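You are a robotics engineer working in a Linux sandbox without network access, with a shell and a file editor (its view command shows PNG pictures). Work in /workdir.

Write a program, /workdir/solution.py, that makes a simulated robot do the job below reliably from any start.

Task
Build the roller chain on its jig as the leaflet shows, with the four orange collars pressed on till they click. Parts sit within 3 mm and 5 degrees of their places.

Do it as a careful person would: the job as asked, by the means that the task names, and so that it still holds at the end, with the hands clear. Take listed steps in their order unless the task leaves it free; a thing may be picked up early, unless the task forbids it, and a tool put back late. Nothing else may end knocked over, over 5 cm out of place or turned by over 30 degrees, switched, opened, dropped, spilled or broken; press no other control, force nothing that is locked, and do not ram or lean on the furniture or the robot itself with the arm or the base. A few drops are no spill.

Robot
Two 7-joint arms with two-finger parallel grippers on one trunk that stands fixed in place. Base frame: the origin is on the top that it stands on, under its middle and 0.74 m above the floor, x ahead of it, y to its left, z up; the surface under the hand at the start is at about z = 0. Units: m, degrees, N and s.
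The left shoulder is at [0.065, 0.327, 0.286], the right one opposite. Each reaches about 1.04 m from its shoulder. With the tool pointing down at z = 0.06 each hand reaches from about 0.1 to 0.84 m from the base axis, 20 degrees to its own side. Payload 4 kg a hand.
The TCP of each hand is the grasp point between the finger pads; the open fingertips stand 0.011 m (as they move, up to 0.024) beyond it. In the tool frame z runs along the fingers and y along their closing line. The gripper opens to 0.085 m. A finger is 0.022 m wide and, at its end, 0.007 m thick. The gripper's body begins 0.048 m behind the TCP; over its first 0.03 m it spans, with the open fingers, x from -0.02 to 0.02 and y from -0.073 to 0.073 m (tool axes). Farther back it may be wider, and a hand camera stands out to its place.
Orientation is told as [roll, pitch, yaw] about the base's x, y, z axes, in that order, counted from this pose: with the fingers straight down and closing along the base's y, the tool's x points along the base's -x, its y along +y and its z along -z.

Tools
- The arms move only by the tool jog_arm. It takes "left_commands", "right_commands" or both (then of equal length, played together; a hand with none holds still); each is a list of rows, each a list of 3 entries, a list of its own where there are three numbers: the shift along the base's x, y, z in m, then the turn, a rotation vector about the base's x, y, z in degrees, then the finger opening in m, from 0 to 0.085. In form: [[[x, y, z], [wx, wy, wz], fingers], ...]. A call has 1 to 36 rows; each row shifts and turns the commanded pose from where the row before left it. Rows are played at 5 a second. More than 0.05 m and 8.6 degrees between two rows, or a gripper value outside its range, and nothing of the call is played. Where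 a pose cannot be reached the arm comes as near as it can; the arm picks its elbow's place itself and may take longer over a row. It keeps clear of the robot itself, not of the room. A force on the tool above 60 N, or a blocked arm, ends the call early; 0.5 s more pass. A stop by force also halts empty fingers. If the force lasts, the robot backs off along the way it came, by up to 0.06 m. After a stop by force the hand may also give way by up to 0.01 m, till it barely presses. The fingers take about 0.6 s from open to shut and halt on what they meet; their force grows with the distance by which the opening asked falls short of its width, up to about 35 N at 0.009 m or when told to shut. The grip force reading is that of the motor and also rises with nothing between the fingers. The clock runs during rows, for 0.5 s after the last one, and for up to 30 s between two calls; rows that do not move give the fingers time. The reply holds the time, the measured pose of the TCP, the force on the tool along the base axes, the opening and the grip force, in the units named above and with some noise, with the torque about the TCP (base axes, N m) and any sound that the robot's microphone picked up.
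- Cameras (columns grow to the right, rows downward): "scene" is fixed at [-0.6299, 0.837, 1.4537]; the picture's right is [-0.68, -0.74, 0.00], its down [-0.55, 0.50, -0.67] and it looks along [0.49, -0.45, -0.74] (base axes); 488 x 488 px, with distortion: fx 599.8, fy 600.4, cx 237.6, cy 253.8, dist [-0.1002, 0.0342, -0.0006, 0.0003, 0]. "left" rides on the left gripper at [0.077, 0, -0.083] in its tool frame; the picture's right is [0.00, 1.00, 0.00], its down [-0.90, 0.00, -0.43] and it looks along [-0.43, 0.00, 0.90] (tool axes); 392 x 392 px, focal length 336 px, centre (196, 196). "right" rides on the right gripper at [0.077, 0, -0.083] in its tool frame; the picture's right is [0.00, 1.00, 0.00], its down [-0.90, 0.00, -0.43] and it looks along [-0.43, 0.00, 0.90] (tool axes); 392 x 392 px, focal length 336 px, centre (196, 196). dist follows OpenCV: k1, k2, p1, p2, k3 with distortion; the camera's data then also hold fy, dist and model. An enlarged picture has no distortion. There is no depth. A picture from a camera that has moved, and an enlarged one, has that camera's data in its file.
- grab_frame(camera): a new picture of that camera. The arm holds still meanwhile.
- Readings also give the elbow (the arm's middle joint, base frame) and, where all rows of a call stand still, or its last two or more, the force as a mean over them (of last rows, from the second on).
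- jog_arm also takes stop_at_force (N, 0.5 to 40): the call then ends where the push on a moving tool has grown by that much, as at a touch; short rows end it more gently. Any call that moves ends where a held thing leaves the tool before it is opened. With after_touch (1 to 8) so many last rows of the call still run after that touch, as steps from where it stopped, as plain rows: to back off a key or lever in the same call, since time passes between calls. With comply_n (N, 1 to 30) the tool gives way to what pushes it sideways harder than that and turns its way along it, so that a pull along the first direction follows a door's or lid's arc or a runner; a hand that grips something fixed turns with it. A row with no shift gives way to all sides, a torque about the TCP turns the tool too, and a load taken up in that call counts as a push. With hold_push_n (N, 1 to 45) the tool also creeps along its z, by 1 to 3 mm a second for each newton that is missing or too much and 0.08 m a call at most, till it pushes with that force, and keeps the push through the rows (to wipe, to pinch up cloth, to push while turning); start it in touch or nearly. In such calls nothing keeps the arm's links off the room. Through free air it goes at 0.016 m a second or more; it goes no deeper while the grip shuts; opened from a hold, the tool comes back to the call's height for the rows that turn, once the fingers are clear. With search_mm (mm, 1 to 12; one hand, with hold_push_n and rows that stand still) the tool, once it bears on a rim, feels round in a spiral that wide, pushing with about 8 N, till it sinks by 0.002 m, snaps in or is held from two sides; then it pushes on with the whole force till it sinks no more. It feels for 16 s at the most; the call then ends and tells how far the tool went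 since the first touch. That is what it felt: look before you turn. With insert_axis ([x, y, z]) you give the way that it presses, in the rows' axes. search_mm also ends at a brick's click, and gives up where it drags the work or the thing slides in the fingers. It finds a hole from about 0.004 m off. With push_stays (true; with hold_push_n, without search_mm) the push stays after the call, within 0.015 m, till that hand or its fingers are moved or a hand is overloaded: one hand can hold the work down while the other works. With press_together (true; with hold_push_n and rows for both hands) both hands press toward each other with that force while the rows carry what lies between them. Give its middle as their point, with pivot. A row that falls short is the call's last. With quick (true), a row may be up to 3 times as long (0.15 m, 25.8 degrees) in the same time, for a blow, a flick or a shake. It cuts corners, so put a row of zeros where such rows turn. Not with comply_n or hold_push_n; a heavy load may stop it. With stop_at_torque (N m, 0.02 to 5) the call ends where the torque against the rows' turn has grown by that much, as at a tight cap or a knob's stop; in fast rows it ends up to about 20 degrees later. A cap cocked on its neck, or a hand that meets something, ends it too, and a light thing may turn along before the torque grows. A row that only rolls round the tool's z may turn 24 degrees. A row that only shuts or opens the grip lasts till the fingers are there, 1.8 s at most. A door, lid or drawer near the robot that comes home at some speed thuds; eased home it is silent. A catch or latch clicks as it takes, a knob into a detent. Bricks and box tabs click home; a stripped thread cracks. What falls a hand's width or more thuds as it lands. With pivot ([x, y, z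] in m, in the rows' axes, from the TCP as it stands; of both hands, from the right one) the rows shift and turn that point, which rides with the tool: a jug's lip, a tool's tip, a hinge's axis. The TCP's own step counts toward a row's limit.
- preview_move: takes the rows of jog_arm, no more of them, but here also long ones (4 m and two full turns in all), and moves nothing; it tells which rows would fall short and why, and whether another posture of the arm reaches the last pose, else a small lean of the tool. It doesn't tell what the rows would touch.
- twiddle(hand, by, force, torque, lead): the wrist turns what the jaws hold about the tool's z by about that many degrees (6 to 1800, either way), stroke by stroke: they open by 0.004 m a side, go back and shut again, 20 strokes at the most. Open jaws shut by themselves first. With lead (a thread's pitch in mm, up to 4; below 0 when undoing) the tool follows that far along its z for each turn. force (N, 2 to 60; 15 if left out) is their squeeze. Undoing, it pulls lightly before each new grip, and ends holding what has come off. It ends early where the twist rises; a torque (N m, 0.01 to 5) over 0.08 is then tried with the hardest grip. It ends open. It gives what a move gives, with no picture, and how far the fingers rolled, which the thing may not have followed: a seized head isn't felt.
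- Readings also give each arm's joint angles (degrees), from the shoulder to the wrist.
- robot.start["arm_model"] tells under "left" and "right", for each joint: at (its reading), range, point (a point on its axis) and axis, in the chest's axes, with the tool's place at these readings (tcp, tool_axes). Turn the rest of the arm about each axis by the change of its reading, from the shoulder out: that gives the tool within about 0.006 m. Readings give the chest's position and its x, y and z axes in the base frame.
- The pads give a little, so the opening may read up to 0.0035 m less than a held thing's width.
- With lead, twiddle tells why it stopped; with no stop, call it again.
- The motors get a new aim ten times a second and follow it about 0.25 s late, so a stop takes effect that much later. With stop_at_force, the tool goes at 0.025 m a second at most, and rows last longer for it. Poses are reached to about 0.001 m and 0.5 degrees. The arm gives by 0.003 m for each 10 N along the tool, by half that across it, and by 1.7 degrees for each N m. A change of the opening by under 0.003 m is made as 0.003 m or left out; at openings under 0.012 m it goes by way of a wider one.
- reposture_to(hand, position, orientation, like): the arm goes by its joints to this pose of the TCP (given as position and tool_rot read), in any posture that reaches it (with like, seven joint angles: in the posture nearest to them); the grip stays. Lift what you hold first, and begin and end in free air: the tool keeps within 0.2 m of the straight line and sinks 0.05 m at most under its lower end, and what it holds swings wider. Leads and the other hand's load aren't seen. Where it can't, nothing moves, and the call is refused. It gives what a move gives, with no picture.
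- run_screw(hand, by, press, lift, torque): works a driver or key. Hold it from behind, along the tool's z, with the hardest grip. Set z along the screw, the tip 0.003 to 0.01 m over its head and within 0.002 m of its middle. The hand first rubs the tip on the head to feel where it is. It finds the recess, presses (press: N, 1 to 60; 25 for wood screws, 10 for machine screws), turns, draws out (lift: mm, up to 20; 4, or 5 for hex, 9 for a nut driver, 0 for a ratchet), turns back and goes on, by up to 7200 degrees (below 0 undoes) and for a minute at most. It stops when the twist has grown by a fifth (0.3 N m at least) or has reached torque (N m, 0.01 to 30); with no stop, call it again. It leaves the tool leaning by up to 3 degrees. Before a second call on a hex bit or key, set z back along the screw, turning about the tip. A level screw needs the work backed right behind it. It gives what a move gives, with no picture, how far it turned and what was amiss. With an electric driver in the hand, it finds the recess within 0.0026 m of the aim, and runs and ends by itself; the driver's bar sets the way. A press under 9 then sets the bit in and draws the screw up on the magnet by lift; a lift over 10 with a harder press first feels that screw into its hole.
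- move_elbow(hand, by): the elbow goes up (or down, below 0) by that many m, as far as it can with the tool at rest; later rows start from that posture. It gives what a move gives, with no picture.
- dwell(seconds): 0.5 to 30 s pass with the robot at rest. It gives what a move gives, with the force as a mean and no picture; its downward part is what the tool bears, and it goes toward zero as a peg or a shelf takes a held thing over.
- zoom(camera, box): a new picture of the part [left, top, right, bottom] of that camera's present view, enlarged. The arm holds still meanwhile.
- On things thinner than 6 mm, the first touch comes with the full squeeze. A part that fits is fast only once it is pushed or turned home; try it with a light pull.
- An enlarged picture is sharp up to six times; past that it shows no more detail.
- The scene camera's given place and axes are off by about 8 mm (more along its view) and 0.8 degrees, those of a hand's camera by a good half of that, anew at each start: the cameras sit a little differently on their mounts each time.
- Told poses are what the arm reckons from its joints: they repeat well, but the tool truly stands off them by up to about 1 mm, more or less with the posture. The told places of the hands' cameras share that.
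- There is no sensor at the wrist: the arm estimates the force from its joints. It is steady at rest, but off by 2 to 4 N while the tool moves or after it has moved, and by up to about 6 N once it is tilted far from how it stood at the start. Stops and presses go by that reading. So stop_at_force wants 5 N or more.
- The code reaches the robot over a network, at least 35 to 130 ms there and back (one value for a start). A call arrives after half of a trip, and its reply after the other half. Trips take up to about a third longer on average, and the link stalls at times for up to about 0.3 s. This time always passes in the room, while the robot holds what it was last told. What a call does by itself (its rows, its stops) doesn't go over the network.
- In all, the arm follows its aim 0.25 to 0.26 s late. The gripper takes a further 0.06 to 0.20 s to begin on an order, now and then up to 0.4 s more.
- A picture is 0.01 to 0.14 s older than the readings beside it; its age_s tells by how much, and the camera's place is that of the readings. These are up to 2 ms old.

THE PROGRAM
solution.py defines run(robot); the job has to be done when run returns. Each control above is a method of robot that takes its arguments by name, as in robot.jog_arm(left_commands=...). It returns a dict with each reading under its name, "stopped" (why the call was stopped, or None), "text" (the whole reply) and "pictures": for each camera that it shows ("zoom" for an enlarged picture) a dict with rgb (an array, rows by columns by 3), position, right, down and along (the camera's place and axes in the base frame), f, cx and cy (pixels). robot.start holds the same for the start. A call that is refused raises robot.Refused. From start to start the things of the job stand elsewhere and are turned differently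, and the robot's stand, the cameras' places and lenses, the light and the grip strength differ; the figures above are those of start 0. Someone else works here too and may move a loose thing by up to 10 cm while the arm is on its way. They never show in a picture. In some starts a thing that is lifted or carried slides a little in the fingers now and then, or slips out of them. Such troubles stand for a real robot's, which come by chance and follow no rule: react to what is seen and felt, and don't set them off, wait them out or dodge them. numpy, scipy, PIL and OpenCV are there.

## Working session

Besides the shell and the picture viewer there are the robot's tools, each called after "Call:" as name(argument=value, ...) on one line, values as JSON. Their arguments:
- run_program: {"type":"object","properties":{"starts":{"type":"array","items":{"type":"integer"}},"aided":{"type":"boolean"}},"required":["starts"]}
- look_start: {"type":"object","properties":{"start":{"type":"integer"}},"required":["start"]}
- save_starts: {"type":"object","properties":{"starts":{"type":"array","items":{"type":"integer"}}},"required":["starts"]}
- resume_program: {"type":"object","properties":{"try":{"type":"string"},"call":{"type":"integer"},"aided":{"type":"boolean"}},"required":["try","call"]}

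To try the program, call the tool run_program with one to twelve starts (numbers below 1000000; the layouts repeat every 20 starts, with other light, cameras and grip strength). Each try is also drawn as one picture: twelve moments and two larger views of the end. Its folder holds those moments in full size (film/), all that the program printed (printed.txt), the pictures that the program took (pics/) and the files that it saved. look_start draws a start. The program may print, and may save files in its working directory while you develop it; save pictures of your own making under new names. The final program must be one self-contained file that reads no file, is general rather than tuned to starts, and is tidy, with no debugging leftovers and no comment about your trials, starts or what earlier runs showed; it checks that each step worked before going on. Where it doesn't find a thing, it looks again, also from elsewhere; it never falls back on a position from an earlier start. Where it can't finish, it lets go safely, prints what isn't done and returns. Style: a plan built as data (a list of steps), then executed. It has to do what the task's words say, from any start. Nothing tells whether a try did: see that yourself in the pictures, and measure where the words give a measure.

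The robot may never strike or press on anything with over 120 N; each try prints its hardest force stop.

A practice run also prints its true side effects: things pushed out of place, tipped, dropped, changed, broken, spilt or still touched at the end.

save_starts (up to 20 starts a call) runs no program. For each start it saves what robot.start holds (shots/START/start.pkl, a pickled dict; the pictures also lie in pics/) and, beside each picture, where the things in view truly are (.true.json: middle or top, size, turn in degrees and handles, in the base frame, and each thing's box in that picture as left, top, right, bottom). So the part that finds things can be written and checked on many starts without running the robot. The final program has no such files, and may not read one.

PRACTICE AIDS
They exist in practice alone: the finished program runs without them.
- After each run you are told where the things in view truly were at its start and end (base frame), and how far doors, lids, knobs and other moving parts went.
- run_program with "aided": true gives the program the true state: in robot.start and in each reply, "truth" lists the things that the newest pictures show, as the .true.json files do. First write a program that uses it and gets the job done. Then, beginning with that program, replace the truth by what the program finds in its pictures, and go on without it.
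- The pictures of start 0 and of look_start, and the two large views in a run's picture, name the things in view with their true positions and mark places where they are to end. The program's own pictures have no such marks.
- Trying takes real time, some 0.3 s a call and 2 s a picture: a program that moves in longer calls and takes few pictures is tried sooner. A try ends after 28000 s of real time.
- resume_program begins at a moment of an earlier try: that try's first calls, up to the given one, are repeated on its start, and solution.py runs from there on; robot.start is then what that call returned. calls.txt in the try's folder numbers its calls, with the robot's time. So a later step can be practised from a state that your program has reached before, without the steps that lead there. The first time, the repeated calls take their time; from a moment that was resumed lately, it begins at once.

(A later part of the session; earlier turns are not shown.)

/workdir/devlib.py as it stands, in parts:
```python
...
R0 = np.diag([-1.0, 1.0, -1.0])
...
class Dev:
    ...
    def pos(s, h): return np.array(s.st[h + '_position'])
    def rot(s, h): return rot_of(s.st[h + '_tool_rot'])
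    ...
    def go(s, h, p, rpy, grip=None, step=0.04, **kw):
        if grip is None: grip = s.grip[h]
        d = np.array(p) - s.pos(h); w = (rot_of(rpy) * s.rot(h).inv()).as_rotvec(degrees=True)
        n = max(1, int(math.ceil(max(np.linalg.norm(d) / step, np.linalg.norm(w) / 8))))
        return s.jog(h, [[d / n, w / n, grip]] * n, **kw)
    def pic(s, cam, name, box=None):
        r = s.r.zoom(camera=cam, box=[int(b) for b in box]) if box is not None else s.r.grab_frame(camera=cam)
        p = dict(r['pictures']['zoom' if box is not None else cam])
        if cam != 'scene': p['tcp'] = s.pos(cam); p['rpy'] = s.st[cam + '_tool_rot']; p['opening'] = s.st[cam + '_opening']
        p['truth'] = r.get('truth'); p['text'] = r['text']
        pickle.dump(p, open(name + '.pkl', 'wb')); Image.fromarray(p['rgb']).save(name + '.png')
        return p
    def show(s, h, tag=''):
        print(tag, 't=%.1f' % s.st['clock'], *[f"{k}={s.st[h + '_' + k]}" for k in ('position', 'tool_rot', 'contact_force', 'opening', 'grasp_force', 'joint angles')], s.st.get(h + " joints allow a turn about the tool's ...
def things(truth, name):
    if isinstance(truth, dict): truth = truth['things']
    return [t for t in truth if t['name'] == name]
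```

View /workdir/tmp/a.png

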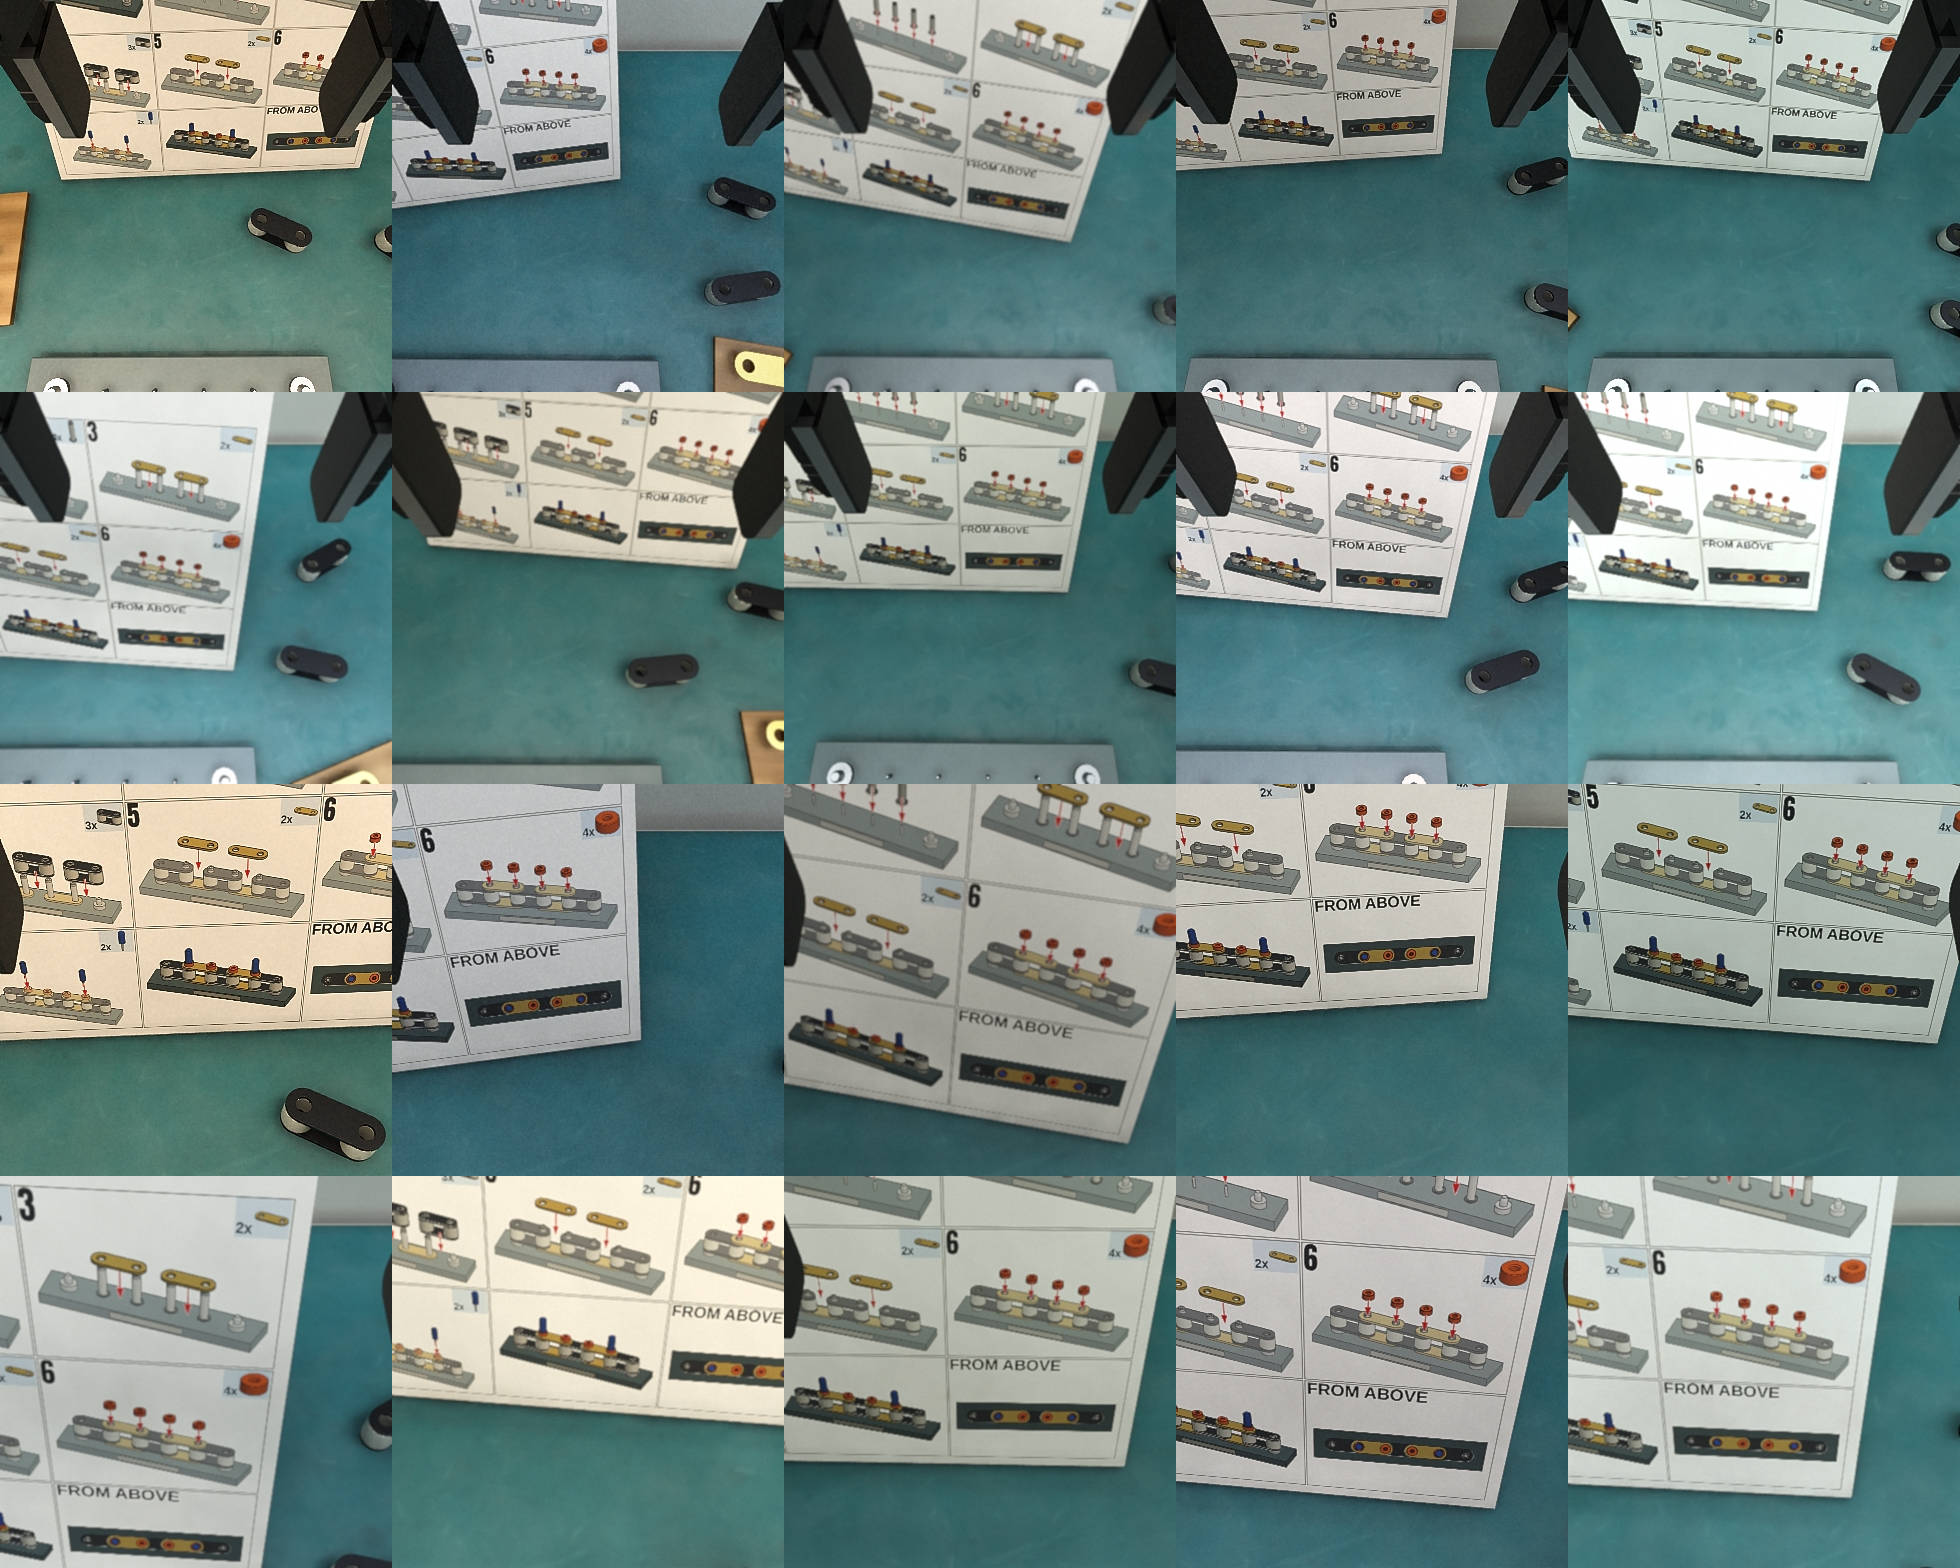

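Call:
run_program(starts=[10,11,12,13,14,15,16,17,18,19], aided=true)

```text
start 10: the program ran to its end; ended at 5 s after 7 calls; force stops 0; side effects: none; picture: runs/006_start10/film.png
truly, at the start (base frame, m): chain jig middle [0.27, 0.12, 0.019], turned -90.0 degrees; chain pin middle [0.235, 0.507, 0.034], turned -53.0 degrees; chain pin middle [0.267, 0.466, 0.034], turned 17.0 degrees; chain pin middle [0.298, 0.424, 0.034], turned 87.0 degrees; chain pin middle [0.33, 0.383, 0.034], turned 157.0 degrees; carrier peg middle [0.309, 0.509, 0.04], turned 127.0 degrees; carrier peg middle [0.351, 0.453, 0.04], turned 127.0 degrees; outer plate middle [0.112, -0.048, 0.022], turned -81.0 degrees; outer plate middle [0.128, -0.159, 0.022], turned -81.0 degrees; outer plate middle [0.171, -0.039, 0.022], turned -81.0 degrees; inner link middle [0.414, -0.082, 0.015], turned -91.0 degrees; inner link middle [0.32, -0.209, 0.015], turned -87.0 degrees; inner link middle [0.391, -0.199, 0.015], turned -80.0 degrees; snap collar middle [0.191, 0.474, 0.015], turned 127.0 degrees; snap collar middle [0.223, 0.432, 0.015], turned 127.0 degrees; snap collar middle [0.254, 0.391, 0.015], turned 127.0 degrees
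truly, at the end (base frame, m): chain jig middle [0.27, 0.12, 0.019], turned -90.0 degrees; chain pin middle [0.235, 0.507, 0.034], turned -53.0 degrees; chain pin middle [0.267, 0.466, 0.034], turned 17.0 degrees; chain pin middle [0.298, 0.424, 0.034], turned 87.0 degrees; chain pin middle [0.33, 0.383, 0.034], turned 157.0 degrees; carrier peg middle [0.309, 0.509, 0.04], turned 127.0 degrees; carrier peg middle [0.351, 0.453, 0.04], turned 127.0 degrees; outer plate middle [0.112, -0.048, 0.022], turned -81.0 degrees; outer plate middle [0.128, -0.159, 0.022], turned -81.0 degrees; outer plate middle [0.171, -0.039, 0.022], turned -81.0 degrees; outer plate middle [0.188, -0.15, 0.022], turned -81.0 degrees; inner link middle [0.414, -0.082, 0.015], turned -91.0 degrees; inner link middle [0.32, -0.209, 0.015], turned -87.0 degrees; inner link middle [0.391, -0.199, 0.015], turned -80.0 degrees; snap collar middle [0.191, 0.474, 0.015], turned 127.0 degrees; snap collar middle [0.223, 0.432, 0.015], turned 127.0 degrees

start 11: the program ran to its end; ended at 9 s after 7 calls; force stops 0; side effects: none; picture: runs/006_start11/film.png
truly, at the start (base frame, m): chain jig middle [0.27, 0.02, 0.019], turned -90.0 degrees; chain pin middle [0.362, 0.415, 0.034], turned -88.0 degrees; chain pin middle [0.363, 0.363, 0.034], turned -18.0 degrees; chain pin middle [0.364, 0.311, 0.034], turned 52.0 degrees; chain pin middle [0.366, 0.259, 0.034], turned 122.0 degrees; carrier peg middle [0.423, 0.373, 0.04], turned 92.0 degrees; carrier peg middle [0.425, 0.304, 0.04], turned 92.0 degrees; outer plate middle [0.231, -0.234, 0.022], turned -107.0 degrees; outer plate middle [0.197, -0.341, 0.022], turned -107.0 degrees; outer plate middle [0.288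, -0.251, 0.022], turned -107.0 degrees; outer plate middle [0.255, -0.358, 0.022], turned -107.0 degrees; inner link middle [0.412, -0.158, 0.015], turned -69.0 degrees; inner link middle [0.379, -0.383, 0.015], turned -107.0 degrees; inner link middle [0.501, -0.248, 0.015], turned -116.0 degrees; snap collar middle [0.307, 0.413, 0.015], turned 92.0 degrees; snap collar middle [0.308, 0.361, 0.015], turned 92.0 degrees
truly, at the end (base frame, m): chain jig middle [0.27, 0.02, 0.019], turned -90.0 degrees; chain pin middle [0.362, 0.415, 0.034], turned -88.0 degrees; chain pin middle [0.363, 0.363, 0.034], turned -18.0 degrees; chain pin middle [0.364, 0.311, 0.034], turned 52.0 degrees; chain pin middle [0.366, 0.259, 0.034], turned 122.0 degrees; carrier peg middle [0.423, 0.373, 0.04], turned 92.0 degrees; carrier peg middle [0.425, 0.304, 0.04], turned 92.0 degrees; outer plate middle [0.231, -0.234, 0.022], turned -107.0 degrees; outer plate middle [0.197, -0.341, 0.022], turned -107.0 degrees; outer plate middle [0.288, -0.251, 0.022], turned -107.0 degrees; outer plate middle [0.255, -0.358, 0.022], turned -107.0 degrees; inner link middle [0.412, -0.158, 0.015], turned -69.0 degrees; inner link middle [0.379, -0.383, 0.015], turned -107.0 degrees; inner link middle [0.501, -0.248, 0.015], turned -116.0 degrees; snap collar middle [0.307, 0.413, 0.015], turned 92.0 degrees; snap collar middle [0.308, 0.361, 0.015], turned 92.0 degrees

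start 12: the program ran to its end; ended at 8 s after 7 calls; force stops 0; side effects: none; picture: runs/006_start12/film.png
truly, at the start (base frame, m): chain jig middle [0.27, 0.02, 0.019], turned -90.0 degrees; chain pin middle [0.348, 0.449, 0.034], turned -104.0 degrees; chain pin middle [0.336, 0.399, 0.034], turned -34.0 degrees; chain pin middle [0.323, 0.348, 0.034], turned 36.0 degrees; chain pin middle [0.311, 0.298, 0.034], turned 106.0 degrees; carrier peg middle [0.396, 0.393, 0.04], turned 76.0 degrees; carrier peg middle [0.379, 0.325, 0.04], turned 76.0 degrees; outer plate middle [0.193, -0.229, 0.022], turned -84.0 degrees; outer plate middle [0.204, -0.34, 0.022], turned -84.0 degrees; outer plate middle [0.253, -0.223, 0.022], turned -84.0 degrees; outer plate middle [0.264, -0.334, 0.022], turned -84.0 degrees; inner link middle [0.333, -0.266, 0.015], turned -105.0 degrees; inner link middle [0.386, -0.368, 0.015], turned -71.0 degrees; inner link middle [0.389, -0.233, 0.015], turned -87.0 degrees; snap collar middle [0.295, 0.462, 0.015], turned 76.0 degrees; snap collar middle [0.282, 0.412, 0.015], turned 76.0 degrees
truly, at the end (base frame, m): chain jig middle [0.27, 0.02, 0.019], turned -90.0 degrees; chain pin middle [0.348, 0.449, 0.034], turned -104.0 degrees; chain pin middle [0.336, 0.399, 0.034], turned -34.0 degrees; chain pin middle [0.323, 0.348, 0.034], turned 36.0 degrees; chain pin middle [0.311, 0.298, 0.034], turned 106.0 degrees; carrier peg middle [0.396, 0.393, 0.04], turned 76.0 degrees; carrier peg middle [0.379, 0.325, 0.04], turned 76.0 degrees; outer plate middle [0.193, -0.229, 0.022], turned -84.0 degrees; outer plate middle [0.204, -0.34, 0.022], turned -84.0 degrees; outer plate middle [0.253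, -0.223, 0.022], turned -84.0 degrees; outer plate middle [0.264, -0.334, 0.022], turned -84.0 degrees; inner link middle [0.333, -0.266, 0.015], turned -105.0 degrees; inner link middle [0.386, -0.368, 0.015], turned -71.0 degrees; inner link middle [0.389, -0.233, 0.015], turned -87.0 degrees; snap collar middle [0.295, 0.462, 0.015], turned 76.0 degrees; snap collar middle [0.282, 0.412, 0.015], turned 76.0 degrees

start 13: the program ran to its end; ended at 9 s after 7 calls; force stops 0; side effects: none; picture: runs/006_start13/film.png
truly, at the start (base frame, m): chain jig middle [0.27, 0.02, 0.019], turned -90.0 degrees; chain pin middle [0.324, 0.456, 0.034], turned -119.0 degrees; chain pin middle [0.299, 0.41, 0.034], turned -49.0 degrees; chain pin middle [0.274, 0.365, 0.034], turned 21.0 degrees; chain pin middle [0.248, 0.32, 0.034], turned 91.0 degrees; carrier peg middle [0.356, 0.389, 0.04], turned 61.0 degrees; carrier peg middle [0.321, 0.328, 0.04], turned 61.0 degrees; outer plate middle [0.209, -0.245, 0.022], turned -100.0 degrees; outer plate middle [0.19, -0.355, 0.022], turned -100.0 degrees; outer plate middle [0.268, -0.255, 0.022], turned -100.0 degrees; outer plate middle [0.249, -0.365, 0.022], turned -100.0 degrees; inner link middle [0.358, -0.215, 0.015], turned -113.0 degrees; inner link middle [0.368, -0.368, 0.015], turned -73.0 degrees; inner link middle [0.495, -0.253, 0.015], turned -108.0 degrees; snap collar middle [0.277, 0.483, 0.015], turned 61.0 degrees; snap collar middle [0.251, 0.437, 0.015], turned 61.0 degrees
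truly, at the end (base frame, m): chain jig middle [0.27, 0.02, 0.019], turned -90.0 degrees; chain pin middle [0.324, 0.456, 0.034], turned -119.0 degrees; chain pin middle [0.299, 0.41, 0.034], turned -49.0 degrees; chain pin middle [0.274, 0.365, 0.034], turned 21.0 degrees; chain pin middle [0.248, 0.32, 0.034], turned 91.0 degrees; carrier peg middle [0.356, 0.389, 0.04], turned 61.0 degrees; carrier peg middle [0.321, 0.328, 0.04], turned 61.0 degrees; outer plate middle [0.209, -0.245, 0.022], turned -100.0 degrees; outer plate middle [0.19, -0.355, 0.022], turned -100.0 degrees; outer plate middle [0.268, -0.255, 0.022], turned -100.0 degrees; outer plate middle [0.249, -0.365, 0.022], turned -100.0 degrees; inner link middle [0.358, -0.215, 0.015], turned -113.0 degrees; inner link middle [0.368, -0.368, 0.015], turned -73.0 degrees; inner link middle [0.495, -0.253, 0.015], turned -108.0 degrees; snap collar middle [0.277, 0.483, 0.015], turned 61.0 degrees; snap collar middle [0.251, 0.437, 0.015], turned 61.0 degrees

start 14: the program ran to its end; ended at 10 s after 7 calls; force stops 0; side effects: none; picture: runs/006_start14/film.png
truly, at the start (base frame, m): chain jig middle [0.27, 0.02, 0.019], turned -90.0 degrees; chain pin middle [0.353, 0.414, 0.034], turned -121.0 degrees; chain pin middle [0.327, 0.369, 0.034], turned -51.0 degrees; chain pin middle [0.301, 0.324, 0.034], turned 19.0 degrees; chain pin middle [0.274, 0.279, 0.034], turned 89.0 degrees; carrier peg middle [0.383, 0.346, 0.04], turned 59.0 degrees; carrier peg middle [0.348, 0.286, 0.04], turned 59.0 degrees; outer plate middle [0.154, -0.266, 0.022], turned -83.0 degrees; outer plate middle [0.169, -0.377, 0.022], turned -83.0 degrees; outer plate middle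 [0.213, -0.258, 0.022], turned -83.0 degrees; outer plate middle [0.228, -0.369, 0.022], turned -83.0 degrees; inner link middle [0.441, -0.193, 0.015], turned -102.0 degrees; inner link middle [0.363, -0.384, 0.015], turned -122.0 degrees; inner link middle [0.54, -0.291, 0.015], turned -127.0 degrees; snap collar middle [0.306, 0.442, 0.015], turned 59.0 degrees; snap collar middle [0.28, 0.397, 0.015], turned 59.0 degrees
truly, at the end (base frame, m): chain jig middle [0.27, 0.02, 0.019], turned -90.0 degrees; chain pin middle [0.353, 0.414, 0.034], turned -121.0 degrees; chain pin middle [0.327, 0.369, 0.034], turned -51.0 degrees; chain pin middle [0.301, 0.324, 0.034], turned 19.0 degrees; chain pin middle [0.274, 0.279, 0.034], turned 89.0 degrees; carrier peg middle [0.383, 0.346, 0.04], turned 59.0 degrees; carrier peg middle [0.348, 0.286, 0.04], turned 59.0 degrees; outer plate middle [0.154, -0.266, 0.022], turned -83.0 degrees; outer plate middle [0.169, -0.377, 0.022], turned -83.0 degrees; outer plate middle [0.213, -0.258, 0.022], turned -83.0 degrees; outer plate middle [0.228, -0.369, 0.022], turned -83.0 degrees; inner link middle [0.441, -0.193, 0.015], turned -102.0 degrees; inner link middle [0.363, -0.384, 0.015], turned -122.0 degrees; inner link middle [0.54, -0.291, 0.015], turned -127.0 degrees; snap collar middle [0.306, 0.442, 0.015], turned 59.0 degrees; snap collar middle [0.28, 0.397, 0.015], turned 59.0 degrees

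start 15: the program ran to its end; ended at 7 s after 7 calls; force stops 0; side effects: none; picture: runs/006_start15/film.png
truly, at the start (base frame, m): chain jig middle [0.22, 0.07, 0.019], turned -90.0 degrees; chain pin middle [0.286, 0.465, 0.034], turned -83.0 degrees; chain pin middle [0.292, 0.414, 0.034], turned -13.0 degrees; chain pin middle [0.298, 0.362, 0.034], turned 57.0 degrees; chain pin middle [0.304, 0.31, 0.034], turned 127.0 degrees; carrier peg middle [0.351, 0.429, 0.04], turned 97.0 degrees; carrier peg middle [0.359, 0.36, 0.04], turned 97.0 degrees; outer plate middle [0.167, -0.233, 0.022], turned -71.0 degrees; outer plate middle [0.204, -0.339, 0.022], turned -71.0 degrees; outer plate middle [0.224, -0.213, 0.022], turned -71.0 degrees; outer plate middle [0.26, -0.319, 0.022], turned -71.0 degrees; inner link middle [0.348, -0.107, 0.015], turned -93.0 degrees; inner link middle [0.334, -0.34, 0.015], turned -94.0 degrees; inner link middle [0.423, -0.26, 0.015], turned -89.0 degrees; snap collar middle [0.231, 0.459, 0.015], turned 97.0 degrees; snap collar middle [0.237, 0.407, 0.015], turned 97.0 degrees
truly, at the end (base frame, m): chain jig middle [0.22, 0.07, 0.019], turned -90.0 degrees; chain pin middle [0.286, 0.465, 0.034], turned -83.0 degrees; chain pin middle [0.292, 0.414, 0.034], turned -13.0 degrees; chain pin middle [0.298, 0.362, 0.034], turned 57.0 degrees; chain pin middle [0.304, 0.31, 0.034], turned 127.0 degrees; carrier peg middle [0.351, 0.429, 0.04], turned 97.0 degrees; carrier peg middle [0.359, 0.36, 0.04], turned 97.0 degrees; outer plate middle [0.167, -0.233, 0.022], turned -71.0 degrees; outer plate middle [0.204, -0.339, 0.022], turned -71.0 degrees; outer plate middle [0.224, -0.213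, 0.022], turned -71.0 degrees; outer plate middle [0.26, -0.319, 0.022], turned -71.0 degrees; inner link middle [0.348, -0.107, 0.015], turned -93.0 degrees; inner link middle [0.334, -0.34, 0.015], turned -94.0 degrees; inner link middle [0.423, -0.26, 0.015], turned -89.0 degrees; snap collar middle [0.231, 0.459, 0.015], turned 97.0 degrees; snap collar middle [0.237, 0.407, 0.015], turned 97.0 degrees

start 16: the program ran to its end; ended at 6 s after 7 calls; force stops 0; side effects: none; picture: runs/006_start16/film.png
truly, at the start (base frame, m): chain jig middle [0.27, 0.32, 0.019], turned -90.0 degrees; chain pin middle [0.307, 0.725, 0.034], turned -62.0 degrees; chain pin middle [0.332, 0.68, 0.034], turned 8.0 degrees; chain pin middle [0.356, 0.634, 0.034], turned 78.0 degrees; chain pin middle [0.381, 0.588, 0.034], turned 148.0 degrees; carrier peg middle [0.38, 0.716, 0.04], turned 118.0 degrees; carrier peg middle [0.413, 0.654, 0.04], turned 118.0 degrees; outer plate middle [0.186, 0.073, 0.022], turned -124.0 degrees; outer plate middle [0.124, -0.02, 0.022], turned -124.0 degrees; outer plate middle [0.236, 0.04, 0.022], turned -124.0 degrees; outer plate middle [0.174, -0.053, 0.022], turned -124.0 degrees; inner link middle [0.466, 0.119, 0.015], turned -105.0 degrees; inner link middle [0.388, -0.042, 0.015], turned -126.0 degrees; inner link middle [0.403, 0.071, 0.015], turned -82.0 degrees; snap collar middle [0.259, 0.699, 0.015], turned 118.0 degrees; snap collar middle [0.283, 0.654, 0.015], turned 118.0 degrees
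truly, at the end (base frame, m): chain jig middle [0.27, 0.32, 0.019], turned -90.0 degrees; chain pin middle [0.307, 0.725, 0.034], turned -62.0 degrees; chain pin middle [0.332, 0.68, 0.034], turned 8.0 degrees; chain pin middle [0.356, 0.634, 0.034], turned 78.0 degrees; chain pin middle [0.381, 0.588, 0.034], turned 148.0 degrees; carrier peg middle [0.38, 0.716, 0.04], turned 118.0 degrees; carrier peg middle [0.413, 0.654, 0.04], turned 118.0 degrees; outer plate middle [0.186, 0.073, 0.022], turned -124.0 degrees; outer plate middle [0.124, -0.02, 0.022], turned -124.0 degrees; outer plate middle [0.236, 0.04, 0.022], turned -124.0 degrees; outer plate middle [0.174, -0.053, 0.022], turned -124.0 degrees; inner link middle [0.466, 0.119, 0.015], turned -105.0 degrees; inner link middle [0.388, -0.042, 0.015], turned -126.0 degrees; inner link middle [0.403, 0.071, 0.015], turned -82.0 degrees; snap collar middle [0.259, 0.699, 0.015], turned 118.0 degrees; snap collar middle [0.283, 0.654, 0.015], turned 118.0 degrees

start 17: the program ran to its end; ended at 9 s after 7 calls; force stops 0; side effects: none; picture: runs/006_start17/film.png
truly, at the start (base frame, m): chain jig middle [0.27, 0.02, 0.019], turned -90.0 degrees; chain pin middle [0.294, 0.452, 0.034], turned -67.0 degrees; chain pin middle [0.315, 0.404, 0.034], turned 3.0 degrees; chain pin middle [0.335, 0.356, 0.034], turned 73.0 degrees; chain pin middle [0.356, 0.308, 0.034], turned 143.0 degrees; carrier peg middle [0.366, 0.436, 0.04], turned 113.0 degrees; carrier peg middle [0.394, 0.372, 0.04], turned 113.0 degrees; outer plate middle [0.249, -0.226, 0.022], turned -99.0 degrees; outer plate middle [0.232, -0.337, 0.022], turned -99.0 degrees; outer plate middle [0.309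, -0.235, 0.022], turned -99.0 degrees; outer plate middle [0.292, -0.346, 0.022], turned -99.0 degrees; inner link middle [0.38, -0.231, 0.015], turned -86.0 degrees; inner link middle [0.402, -0.345, 0.015], turned -89.0 degrees; inner link middle [0.465, -0.307, 0.015], turned -97.0 degrees; snap collar middle [0.244, 0.43, 0.015], turned 113.0 degrees; snap collar middle [0.264, 0.382, 0.015], turned 113.0 degrees
truly, at the end (base frame, m): chain jig middle [0.27, 0.02, 0.019], turned -90.0 degrees; chain pin middle [0.294, 0.452, 0.034], turned -67.0 degrees; chain pin middle [0.315, 0.404, 0.034], turned 3.0 degrees; chain pin middle [0.335, 0.356, 0.034], turned 73.0 degrees; chain pin middle [0.356, 0.308, 0.034], turned 143.0 degrees; carrier peg middle [0.366, 0.436, 0.04], turned 113.0 degrees; carrier peg middle [0.394, 0.372, 0.04], turned 113.0 degrees; outer plate middle [0.249, -0.226, 0.022], turned -99.0 degrees; outer plate middle [0.232, -0.337, 0.022], turned -99.0 degrees; outer plate middle [0.309, -0.235, 0.022], turned -99.0 degrees; outer plate middle [0.292, -0.346, 0.022], turned -99.0 degrees; inner link middle [0.38, -0.231, 0.015], turned -86.0 degrees; inner link middle [0.402, -0.345, 0.015], turned -89.0 degrees; inner link middle [0.465, -0.307, 0.015], turned -97.0 degrees; snap collar middle [0.244, 0.43, 0.015], turned 113.0 degrees; snap collar middle [0.264, 0.382, 0.015], turned 113.0 degrees

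start 18: the program ran to its end; ended at 7 s after 7 calls; force stops 0; side effects: none; picture: runs/006_start18/film.png
truly, at the start (base frame, m): chain jig middle [0.27, 0.32, 0.019], turned -90.0 degrees; chain pin middle [0.292, 0.701, 0.034], turned -80.0 degrees; chain pin middle [0.301, 0.65, 0.034], turned -10.0 degrees; chain pin middle [0.31, 0.599, 0.034], turned 60.0 degrees; chain pin middle [0.319, 0.548, 0.034], turned 130.0 degrees; carrier peg middle [0.359, 0.669, 0.04], turned 100.0 degrees; carrier peg middle [0.371, 0.6, 0.04], turned 100.0 degrees; outer plate middle [0.137, 0.038, 0.022], turned -70.0 degrees; outer plate middle [0.175, -0.067, 0.022], turned -70.0 degrees; inner link middle [0.374, 0.197, 0.015], turned -108.0 degrees; inner link middle [0.371, 0.078, 0.015], turned -95.0 degrees; inner link middle [0.379, -0.024, 0.015], turned -70.0 degrees; snap collar middle [0.238, 0.692, 0.015], turned 100.0 degrees; snap collar middle [0.247, 0.641, 0.015], turned 100.0 degrees; snap collar middle [0.256, 0.589, 0.015], turned 100.0 degrees; snap collar middle [0.265, 0.538, 0.015], turned 100.0 degrees
truly, at the end (base frame, m): chain jig middle [0.27, 0.32, 0.019], turned -90.0 degrees; chain pin middle [0.292, 0.701, 0.034], turned -80.0 degrees; chain pin middle [0.301, 0.65, 0.034], turned -10.0 degrees; chain pin middle [0.31, 0.599, 0.034], turned 60.0 degrees; chain pin middle [0.319, 0.548, 0.034], turned 130.0 degrees; carrier peg middle [0.359, 0.669, 0.04], turned 100.0 degrees; carrier peg middle [0.371, 0.6, 0.04], turned 100.0 degrees; outer plate middle [0.137, 0.038, 0.022], turned -70.0 degrees; outer plate middle [0.175, -0.067, 0.022], turned -70.0 degrees; outer plate middle [0.194, 0.058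, 0.022], turned -70.0 degrees; outer plate middle [0.231, -0.047, 0.022], turned -70.0 degrees; inner link middle [0.374, 0.197, 0.015], turned -108.0 degrees; inner link middle [0.371, 0.078, 0.015], turned -95.0 degrees; inner link middle [0.379, -0.024, 0.015], turned -70.0 degrees; snap collar middle [0.238, 0.692, 0.015], turned 100.0 degrees; snap collar middle [0.247, 0.641, 0.015], turned 100.0 degrees

start 19: the program ran to its end; ended at 6 s after 7 calls; force stops 0; side effects: none; picture: runs/006_start19/film.png
truly, at the start (base frame, m): chain jig middle [0.27, 0.32, 0.019], turned -90.0 degrees; chain pin middle [0.208, 0.718, 0.034], turned -75.0 degrees; chain pin middle [0.222, 0.668, 0.034], turned -5.0 degrees; chain pin middle [0.236, 0.618, 0.034], turned 65.0 degrees; chain pin middle [0.25, 0.568, 0.034], turned 135.0 degrees; carrier peg middle [0.278, 0.693, 0.04], turned 105.0 degrees; carrier peg middle [0.296, 0.625, 0.04], turned 105.0 degrees; outer plate middle [0.198, 0.041, 0.022], turned -112.0 degrees; outer plate middle [0.157, -0.063, 0.022], turned -112.0 degrees; outer plate middle [0.254, 0.019, 0.022], turned -112.0 degrees; outer plate middle [0.213, -0.085, 0.022], turned -112.0 degrees; inner link middle [0.437, 0.154, 0.015], turned -98.0 degrees; inner link middle [0.365, -0.105, 0.015], turned -121.0 degrees; inner link middle [0.36, 0.045, 0.015], turned -119.0 degrees; snap collar middle [0.155, 0.704, 0.015], turned 105.0 degrees; snap collar middle [0.169, 0.654, 0.015], turned 105.0 degrees
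truly, at the end (base frame, m): chain jig middle [0.27, 0.32, 0.019], turned -90.0 degrees; chain pin middle [0.208, 0.718, 0.034], turned -75.0 degrees; chain pin middle [0.222, 0.668, 0.034], turned -5.0 degrees; chain pin middle [0.236, 0.618, 0.034], turned 65.0 degrees; chain pin middle [0.25, 0.568, 0.034], turned 135.0 degrees; carrier peg middle [0.278, 0.693, 0.04], turned 105.0 degrees; carrier peg middle [0.296, 0.625, 0.04], turned 105.0 degrees; outer plate middle [0.198, 0.041, 0.022], turned -112.0 degrees; outer plate middle [0.157, -0.063, 0.022], turned -112.0 degrees; outer plate middle [0.254, 0.019, 0.022], turned -112.0 degrees; outer plate middle [0.213, -0.085, 0.022], turned -112.0 degrees; inner link middle [0.437, 0.154, 0.015], turned -98.0 degrees; inner link middle [0.365, -0.105, 0.015], turned -121.0 degrees; inner link middle [0.36, 0.045, 0.015], turned -119.0 degrees; snap collar middle [0.155, 0.704, 0.015], turned 105.0 degrees; snap collar middle [0.169, 0.654, 0.015], turned 105.0 degrees
```

```bash
cd /workdir; python3 -c "
from PIL import Image
M=Image.new('RGB',(392*5,392*2))
for i in range(10):
    M.paste(Image.open(f'runs/006_start{i+10}/leafz.png').rotate(180),((i%5)*392,(i//5)*392))
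M.save('tmp/a.png')
"
```

```text
(no output)
```

View /workdir/tmp/a.png

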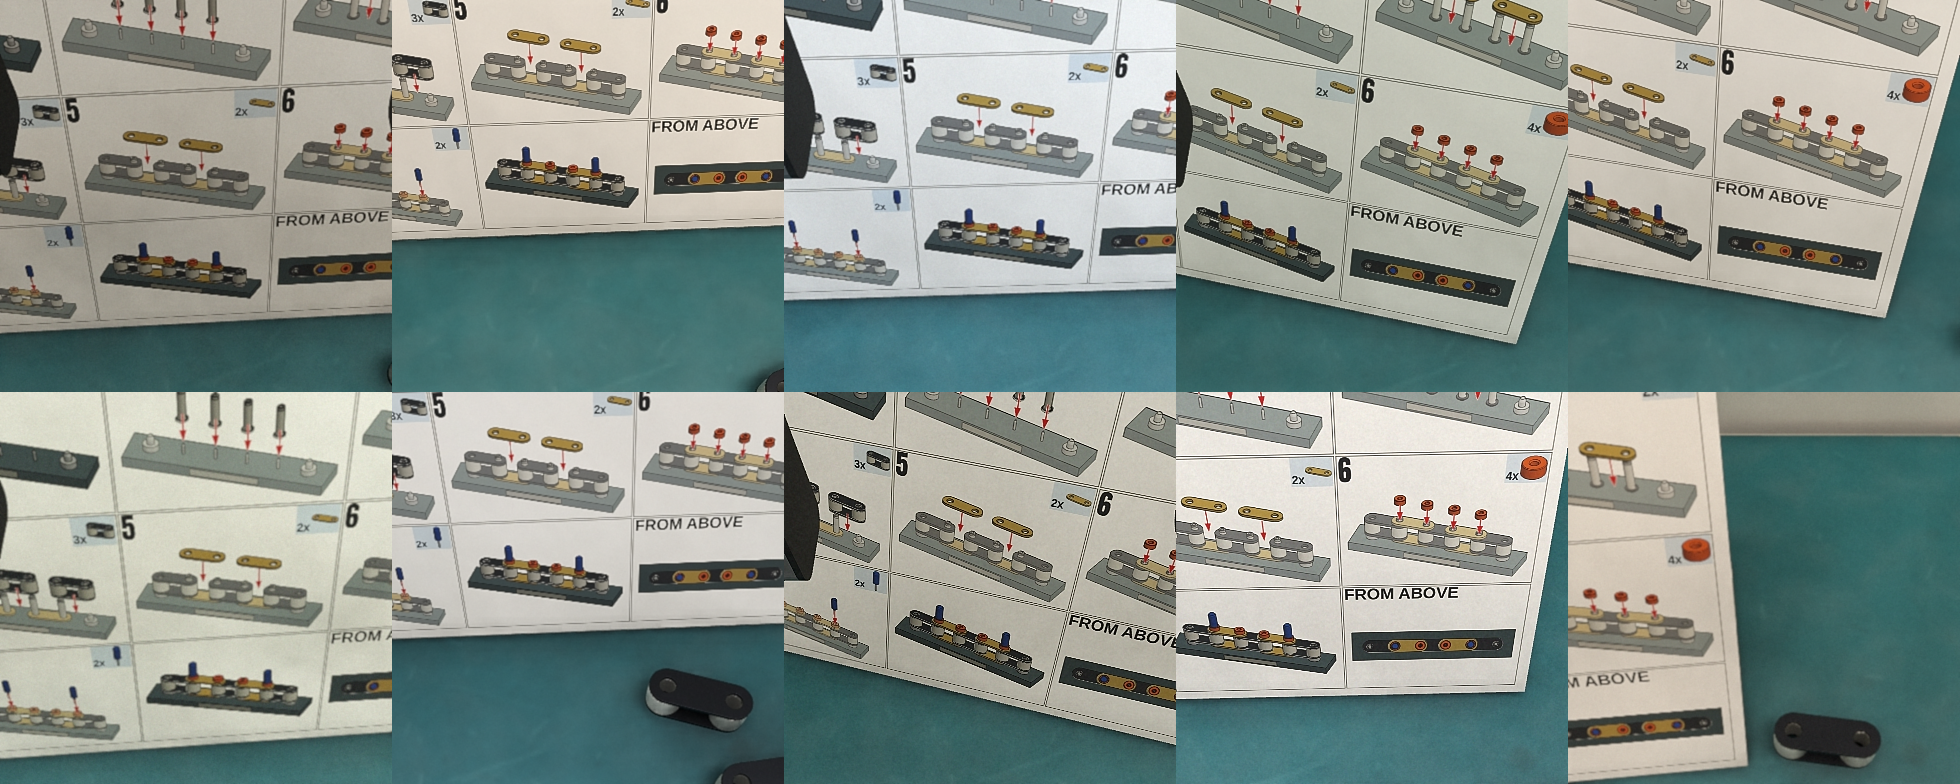

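```bash
cd /workdir; python3 -c "
import json,collections,pickle
S=collections.Counter()
for i in range(20):
    for c in ['scene','left','right']:
        for t in json.load(open(f'shots/{i}/pics/000_{c}.true.json'))['things']:
            S[(t['name'],tuple(t['size']),tuple(t['foot_top_z']),t['tilt'])]+=1
for k in S: print(k,S[k])
print([ (round(pickle.load(open(f'shots/{i}/start.pkl','rb'))['pictures']['left']['f']),round(pickle.load(open(f'shots/{i}/start.pkl','rb'))['pictures']['right']['f'])) for i in range(20)])
"
cat > body.py <<'EOF'
def proj(d, h, P):
    R = d.rot(h).as_matrix() @ R0
    q = R.T @ (np.array(P) - d.pos(h)) - np.array([0.077, 0, -0.083])
    z = q @ np.array([-0.43, 0, 0.903]); return 196 + 336 * q[1] / z, 196 + 336 * (q @ np.array([-0.903, 0, -0.43])) / z, z
def close(d, h, name, P, size):
    u, v, z = proj(d, h, P); s = max(33, 336 * size / z / 2)
    u = np.clip(u, s, 392 - s); v = np.clip(v, s, 392 - s)
    d.pic(h, name, [u - s, v - s, u + s, v + s])
def run(robot):
    d = Dev(robot)
    T = robot.start['truth']
    jig = np.array(things(T, 'chain jig')[0]['centre'])
    pin = np.array(things(T, 'chain pin')[1]['centre']); col = np.array(things(T, 'snap collar')[1]['centre']); peg = np.array(things(T, 'carrier peg')[0]['centre'])
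    d.go('left', [pin[0], pin[1], 0.11], [0, 0, 0]); d.pic('left', 'a0'); close(d, 'left', 'a1', pin, 0.06); close(d, 'left', 'a2', col, 0.035); close(d, 'left', 'a3', peg, 0.06)
    d.go('left', [pin[0]-0.03, pin[1], 0.10], [0, -40, 0]); d.show('left'); d.pic('left', 'b0'); close(d, 'left', 'b1', pin, 0.06); close(d, 'left', 'b2', col, 0.035); close(d, 'left', 'b3', peg, 0.07)
    d.go('left', [pin[0], pin[1], 0.25], [0, 0, 0])
    lk = np.array(things(T, 'inner link')[1]['centre']); pl = np.array(things(T, 'outer plate')[2]['centre'])
    d.go('right', [lk[0] + 0.03, lk[1], 0.09], [0, 0, 0]); d.pic('right', 'c0'); close(d, 'right', 'c1', lk, 0.09)
    d.go('right', [lk[0] + 0.075, lk[1], 0.09], [0, 0, 0]); close(d, 'right', 'c2', lk, 0.09)
    d.go('right', [pl[0], pl[1], 0.08], [0, 0, 0]); close(d, 'right', 'c3', pl, 0.09)
    d.go('right', [pl[0] - 0.0, pl[1] - 0.03, 0.09], [0, -35, 60]); d.show('right'); d.pic('right', 'd0'); close(d, 'right', 'd1', pl, 0.09)
    d.go('right', [jig[0] - 0.02, jig[1] - 0.14, 0.09], [0, -35, 60]); d.show('right'); d.pic('right', 'd2'); close(d, 'right', 'd3', jig + [0, -0.125, 0.005], 0.05)
    close(d, 'right', 'e0', jig + [0, -0.075, 0.0], 0.035)
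    d.go('right', [jig[0], jig[1] - 0.1, 0.09], [0, 0, 0]); d.pic('right', 'e1'); close(d, 'right', 'e2', jig + [0, -0.125, 0.005], 0.05);  close(d, 'right', 'e3', jig + [0, -0.075, 0.0], 0.035)
EOF
cat devlib.py body.py > solution.py
cat > mont.py <<'EOF'
import sys
from PIL import Image, ImageDraw
def mont(files, cols=4, out='/workdir/tmp/a.png', size=392, rot=0):
    rows = (len(files) + cols - 1) // cols
    M = Image.new('RGB', (size * cols, size * rows))
    for i, f in enumerate(files):
        im = (Image.open(f) if isinstance(f, str) else Image.fromarray(f)).convert('RGB').rotate(rot).resize((size, size))
        if isinstance(f, str): ImageDraw.Draw(im).text((3, 3), f.split('/')[-1][:-4], fill=(255, 0, 255))
        M.paste(im, ((i % cols) * size, (i // cols) * size))
    M.save(out)
if __name__ == '__main__':
    mont(sys.argv[4:], int(sys.argv[1]), size=int(sys.argv[2]), rot=int(sys.argv[3]))
EOF
```

```text
('chain jig', (0.32, 0.064, 0.039), (0.0, 0.039), 0) 60
('chain pin', (0.019, 0.019, 0.048), (0.01, 0.058), 0) 237
('carrier peg', (0.015, 0.015, 0.053), (0.013, 0.066), 0) 120
('outer plate', (0.078, 0.028, 0.004), (0.02, 0.024), 0) 225
('inner link', (0.078, 0.028, 0.031), (0.0, 0.031), 0) 180
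('snap collar', (0.02, 0.02, 0.009), (0.01, 0.019), 0) 138
[(336, 336), (336, 336), (336, 336), (336, 336), (336, 336), (336, 336), (336, 336), (336, 336), (336, 336), (336, 336), (336, 336), (336, 336), (336, 336), (336, 336), (336, 336), (336, 336), (336, 336), (336, 336), (336, 336), (336, 336)]
```

Call:
run_program(starts=[0], aided=true)

```text
start 0: the program ran to its end; ended at 19 s after 29 calls; force stops 0; side effects: none; picture: runs/007_start0/film.png
truly, at the start (base frame, m): chain jig middle [0.27, 0.12, 0.019], turned -90.0 degrees; chain pin middle [0.403, 0.509, 0.034], turned -85.0 degrees; chain pin middle [0.408, 0.458, 0.034], turned -15.0 degrees; chain pin middle [0.412, 0.406, 0.034], turned 55.0 degrees; chain pin middle [0.417, 0.354, 0.034], turned 125.0 degrees; carrier peg middle [0.467, 0.472, 0.04], turned 95.0 degrees; carrier peg middle [0.473, 0.402, 0.04], turned 95.0 degrees; outer plate middle [0.153, -0.155, 0.022], turned -89.0 degrees; outer plate middle [0.154, -0.267, 0.022], turned -89.0 degrees; outer plate middle [0.213, -0.154, 0.022], turned -89.0 degrees; outer plate middle [0.214, -0.266, 0.022], turned -89.0 degrees; inner link middle [0.445, -0.002, 0.015], turned -116.0 degrees; inner link middle [0.31, -0.247, 0.015], turned -86.0 degrees; inner link middle [0.418, -0.162, 0.015], turned -128.0 degrees; snap collar middle [0.349, 0.505, 0.015], turned 95.0 degrees; snap collar middle [0.353, 0.453, 0.015], turned 95.0 degrees
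truly, at the end (base frame, m): chain jig middle [0.27, 0.12, 0.019], turned -90.0 degrees; chain pin middle [0.403, 0.509, 0.034], turned -85.0 degrees; chain pin middle [0.408, 0.458, 0.034], turned -15.0 degrees; chain pin middle [0.412, 0.406, 0.034], turned 55.0 degrees; chain pin middle [0.417, 0.354, 0.034], turned 125.0 degrees; carrier peg middle [0.467, 0.472, 0.04], turned 95.0 degrees; carrier peg middle [0.473, 0.402, 0.04], turned 95.0 degrees; outer plate middle [0.153, -0.155, 0.022], turned -89.0 degrees; outer plate middle [0.154, -0.267, 0.022], turned -89.0 degrees; outer plate middle [0.213, -0.154, 0.022], turned -89.0 degrees; outer plate middle [0.214, -0.266, 0.022], turned -89.0 degrees; inner link middle [0.445, -0.002, 0.015], turned -116.0 degrees; inner link middle [0.31, -0.247, 0.015], turned -86.0 degrees; inner link middle [0.418, -0.162, 0.015], turned -128.0 degrees; snap collar middle [0.349, 0.505, 0.015], turned 95.0 degrees; snap collar middle [0.353, 0.453, 0.015], turned 95.0 degrees
 t=4.5 position=[0.3889, 0.4579, 0.1039] tool_rot=[0.1, -25.8, -0.1] contact_force=[-1.3, 0.4, 0.4] opening=0.085 grasp_force=0.1 joint angles=[92.7, -68.2, 81.6, 145.0, 94.4, 64.3, 114.9] [60.0, -290.0]
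 t=14.0 position=[0.2134, -0.1557, 0.0822] tool_rot=[1.4, -2.9, 4.7] contact_force=[0.6, -0.9, 0.6] opening=0.085 grasp_force=0.2 joint angles=[30.5, 18.2, -23.5, 144.9, 29.0, 17.4, 104.4] [300.0, -130.0]
 t=16.5 position=[0.2212, -0.1283, 0.0845] tool_rot=[3.5, -8.6, 14.7] contact_force=[0.1, -2.7, -0.5] opening=0.085 grasp_force=0.1 joint angles=[1.4, 50.5, -86.1, 145.0, 77.9, 58.8, 51.2] [250.0, -130.0]
```

```bash
cd /workdir; python3 mont.py 4 392 180 runs/007_start0/[a-e][0-3].png
```

```text
(no output)
```

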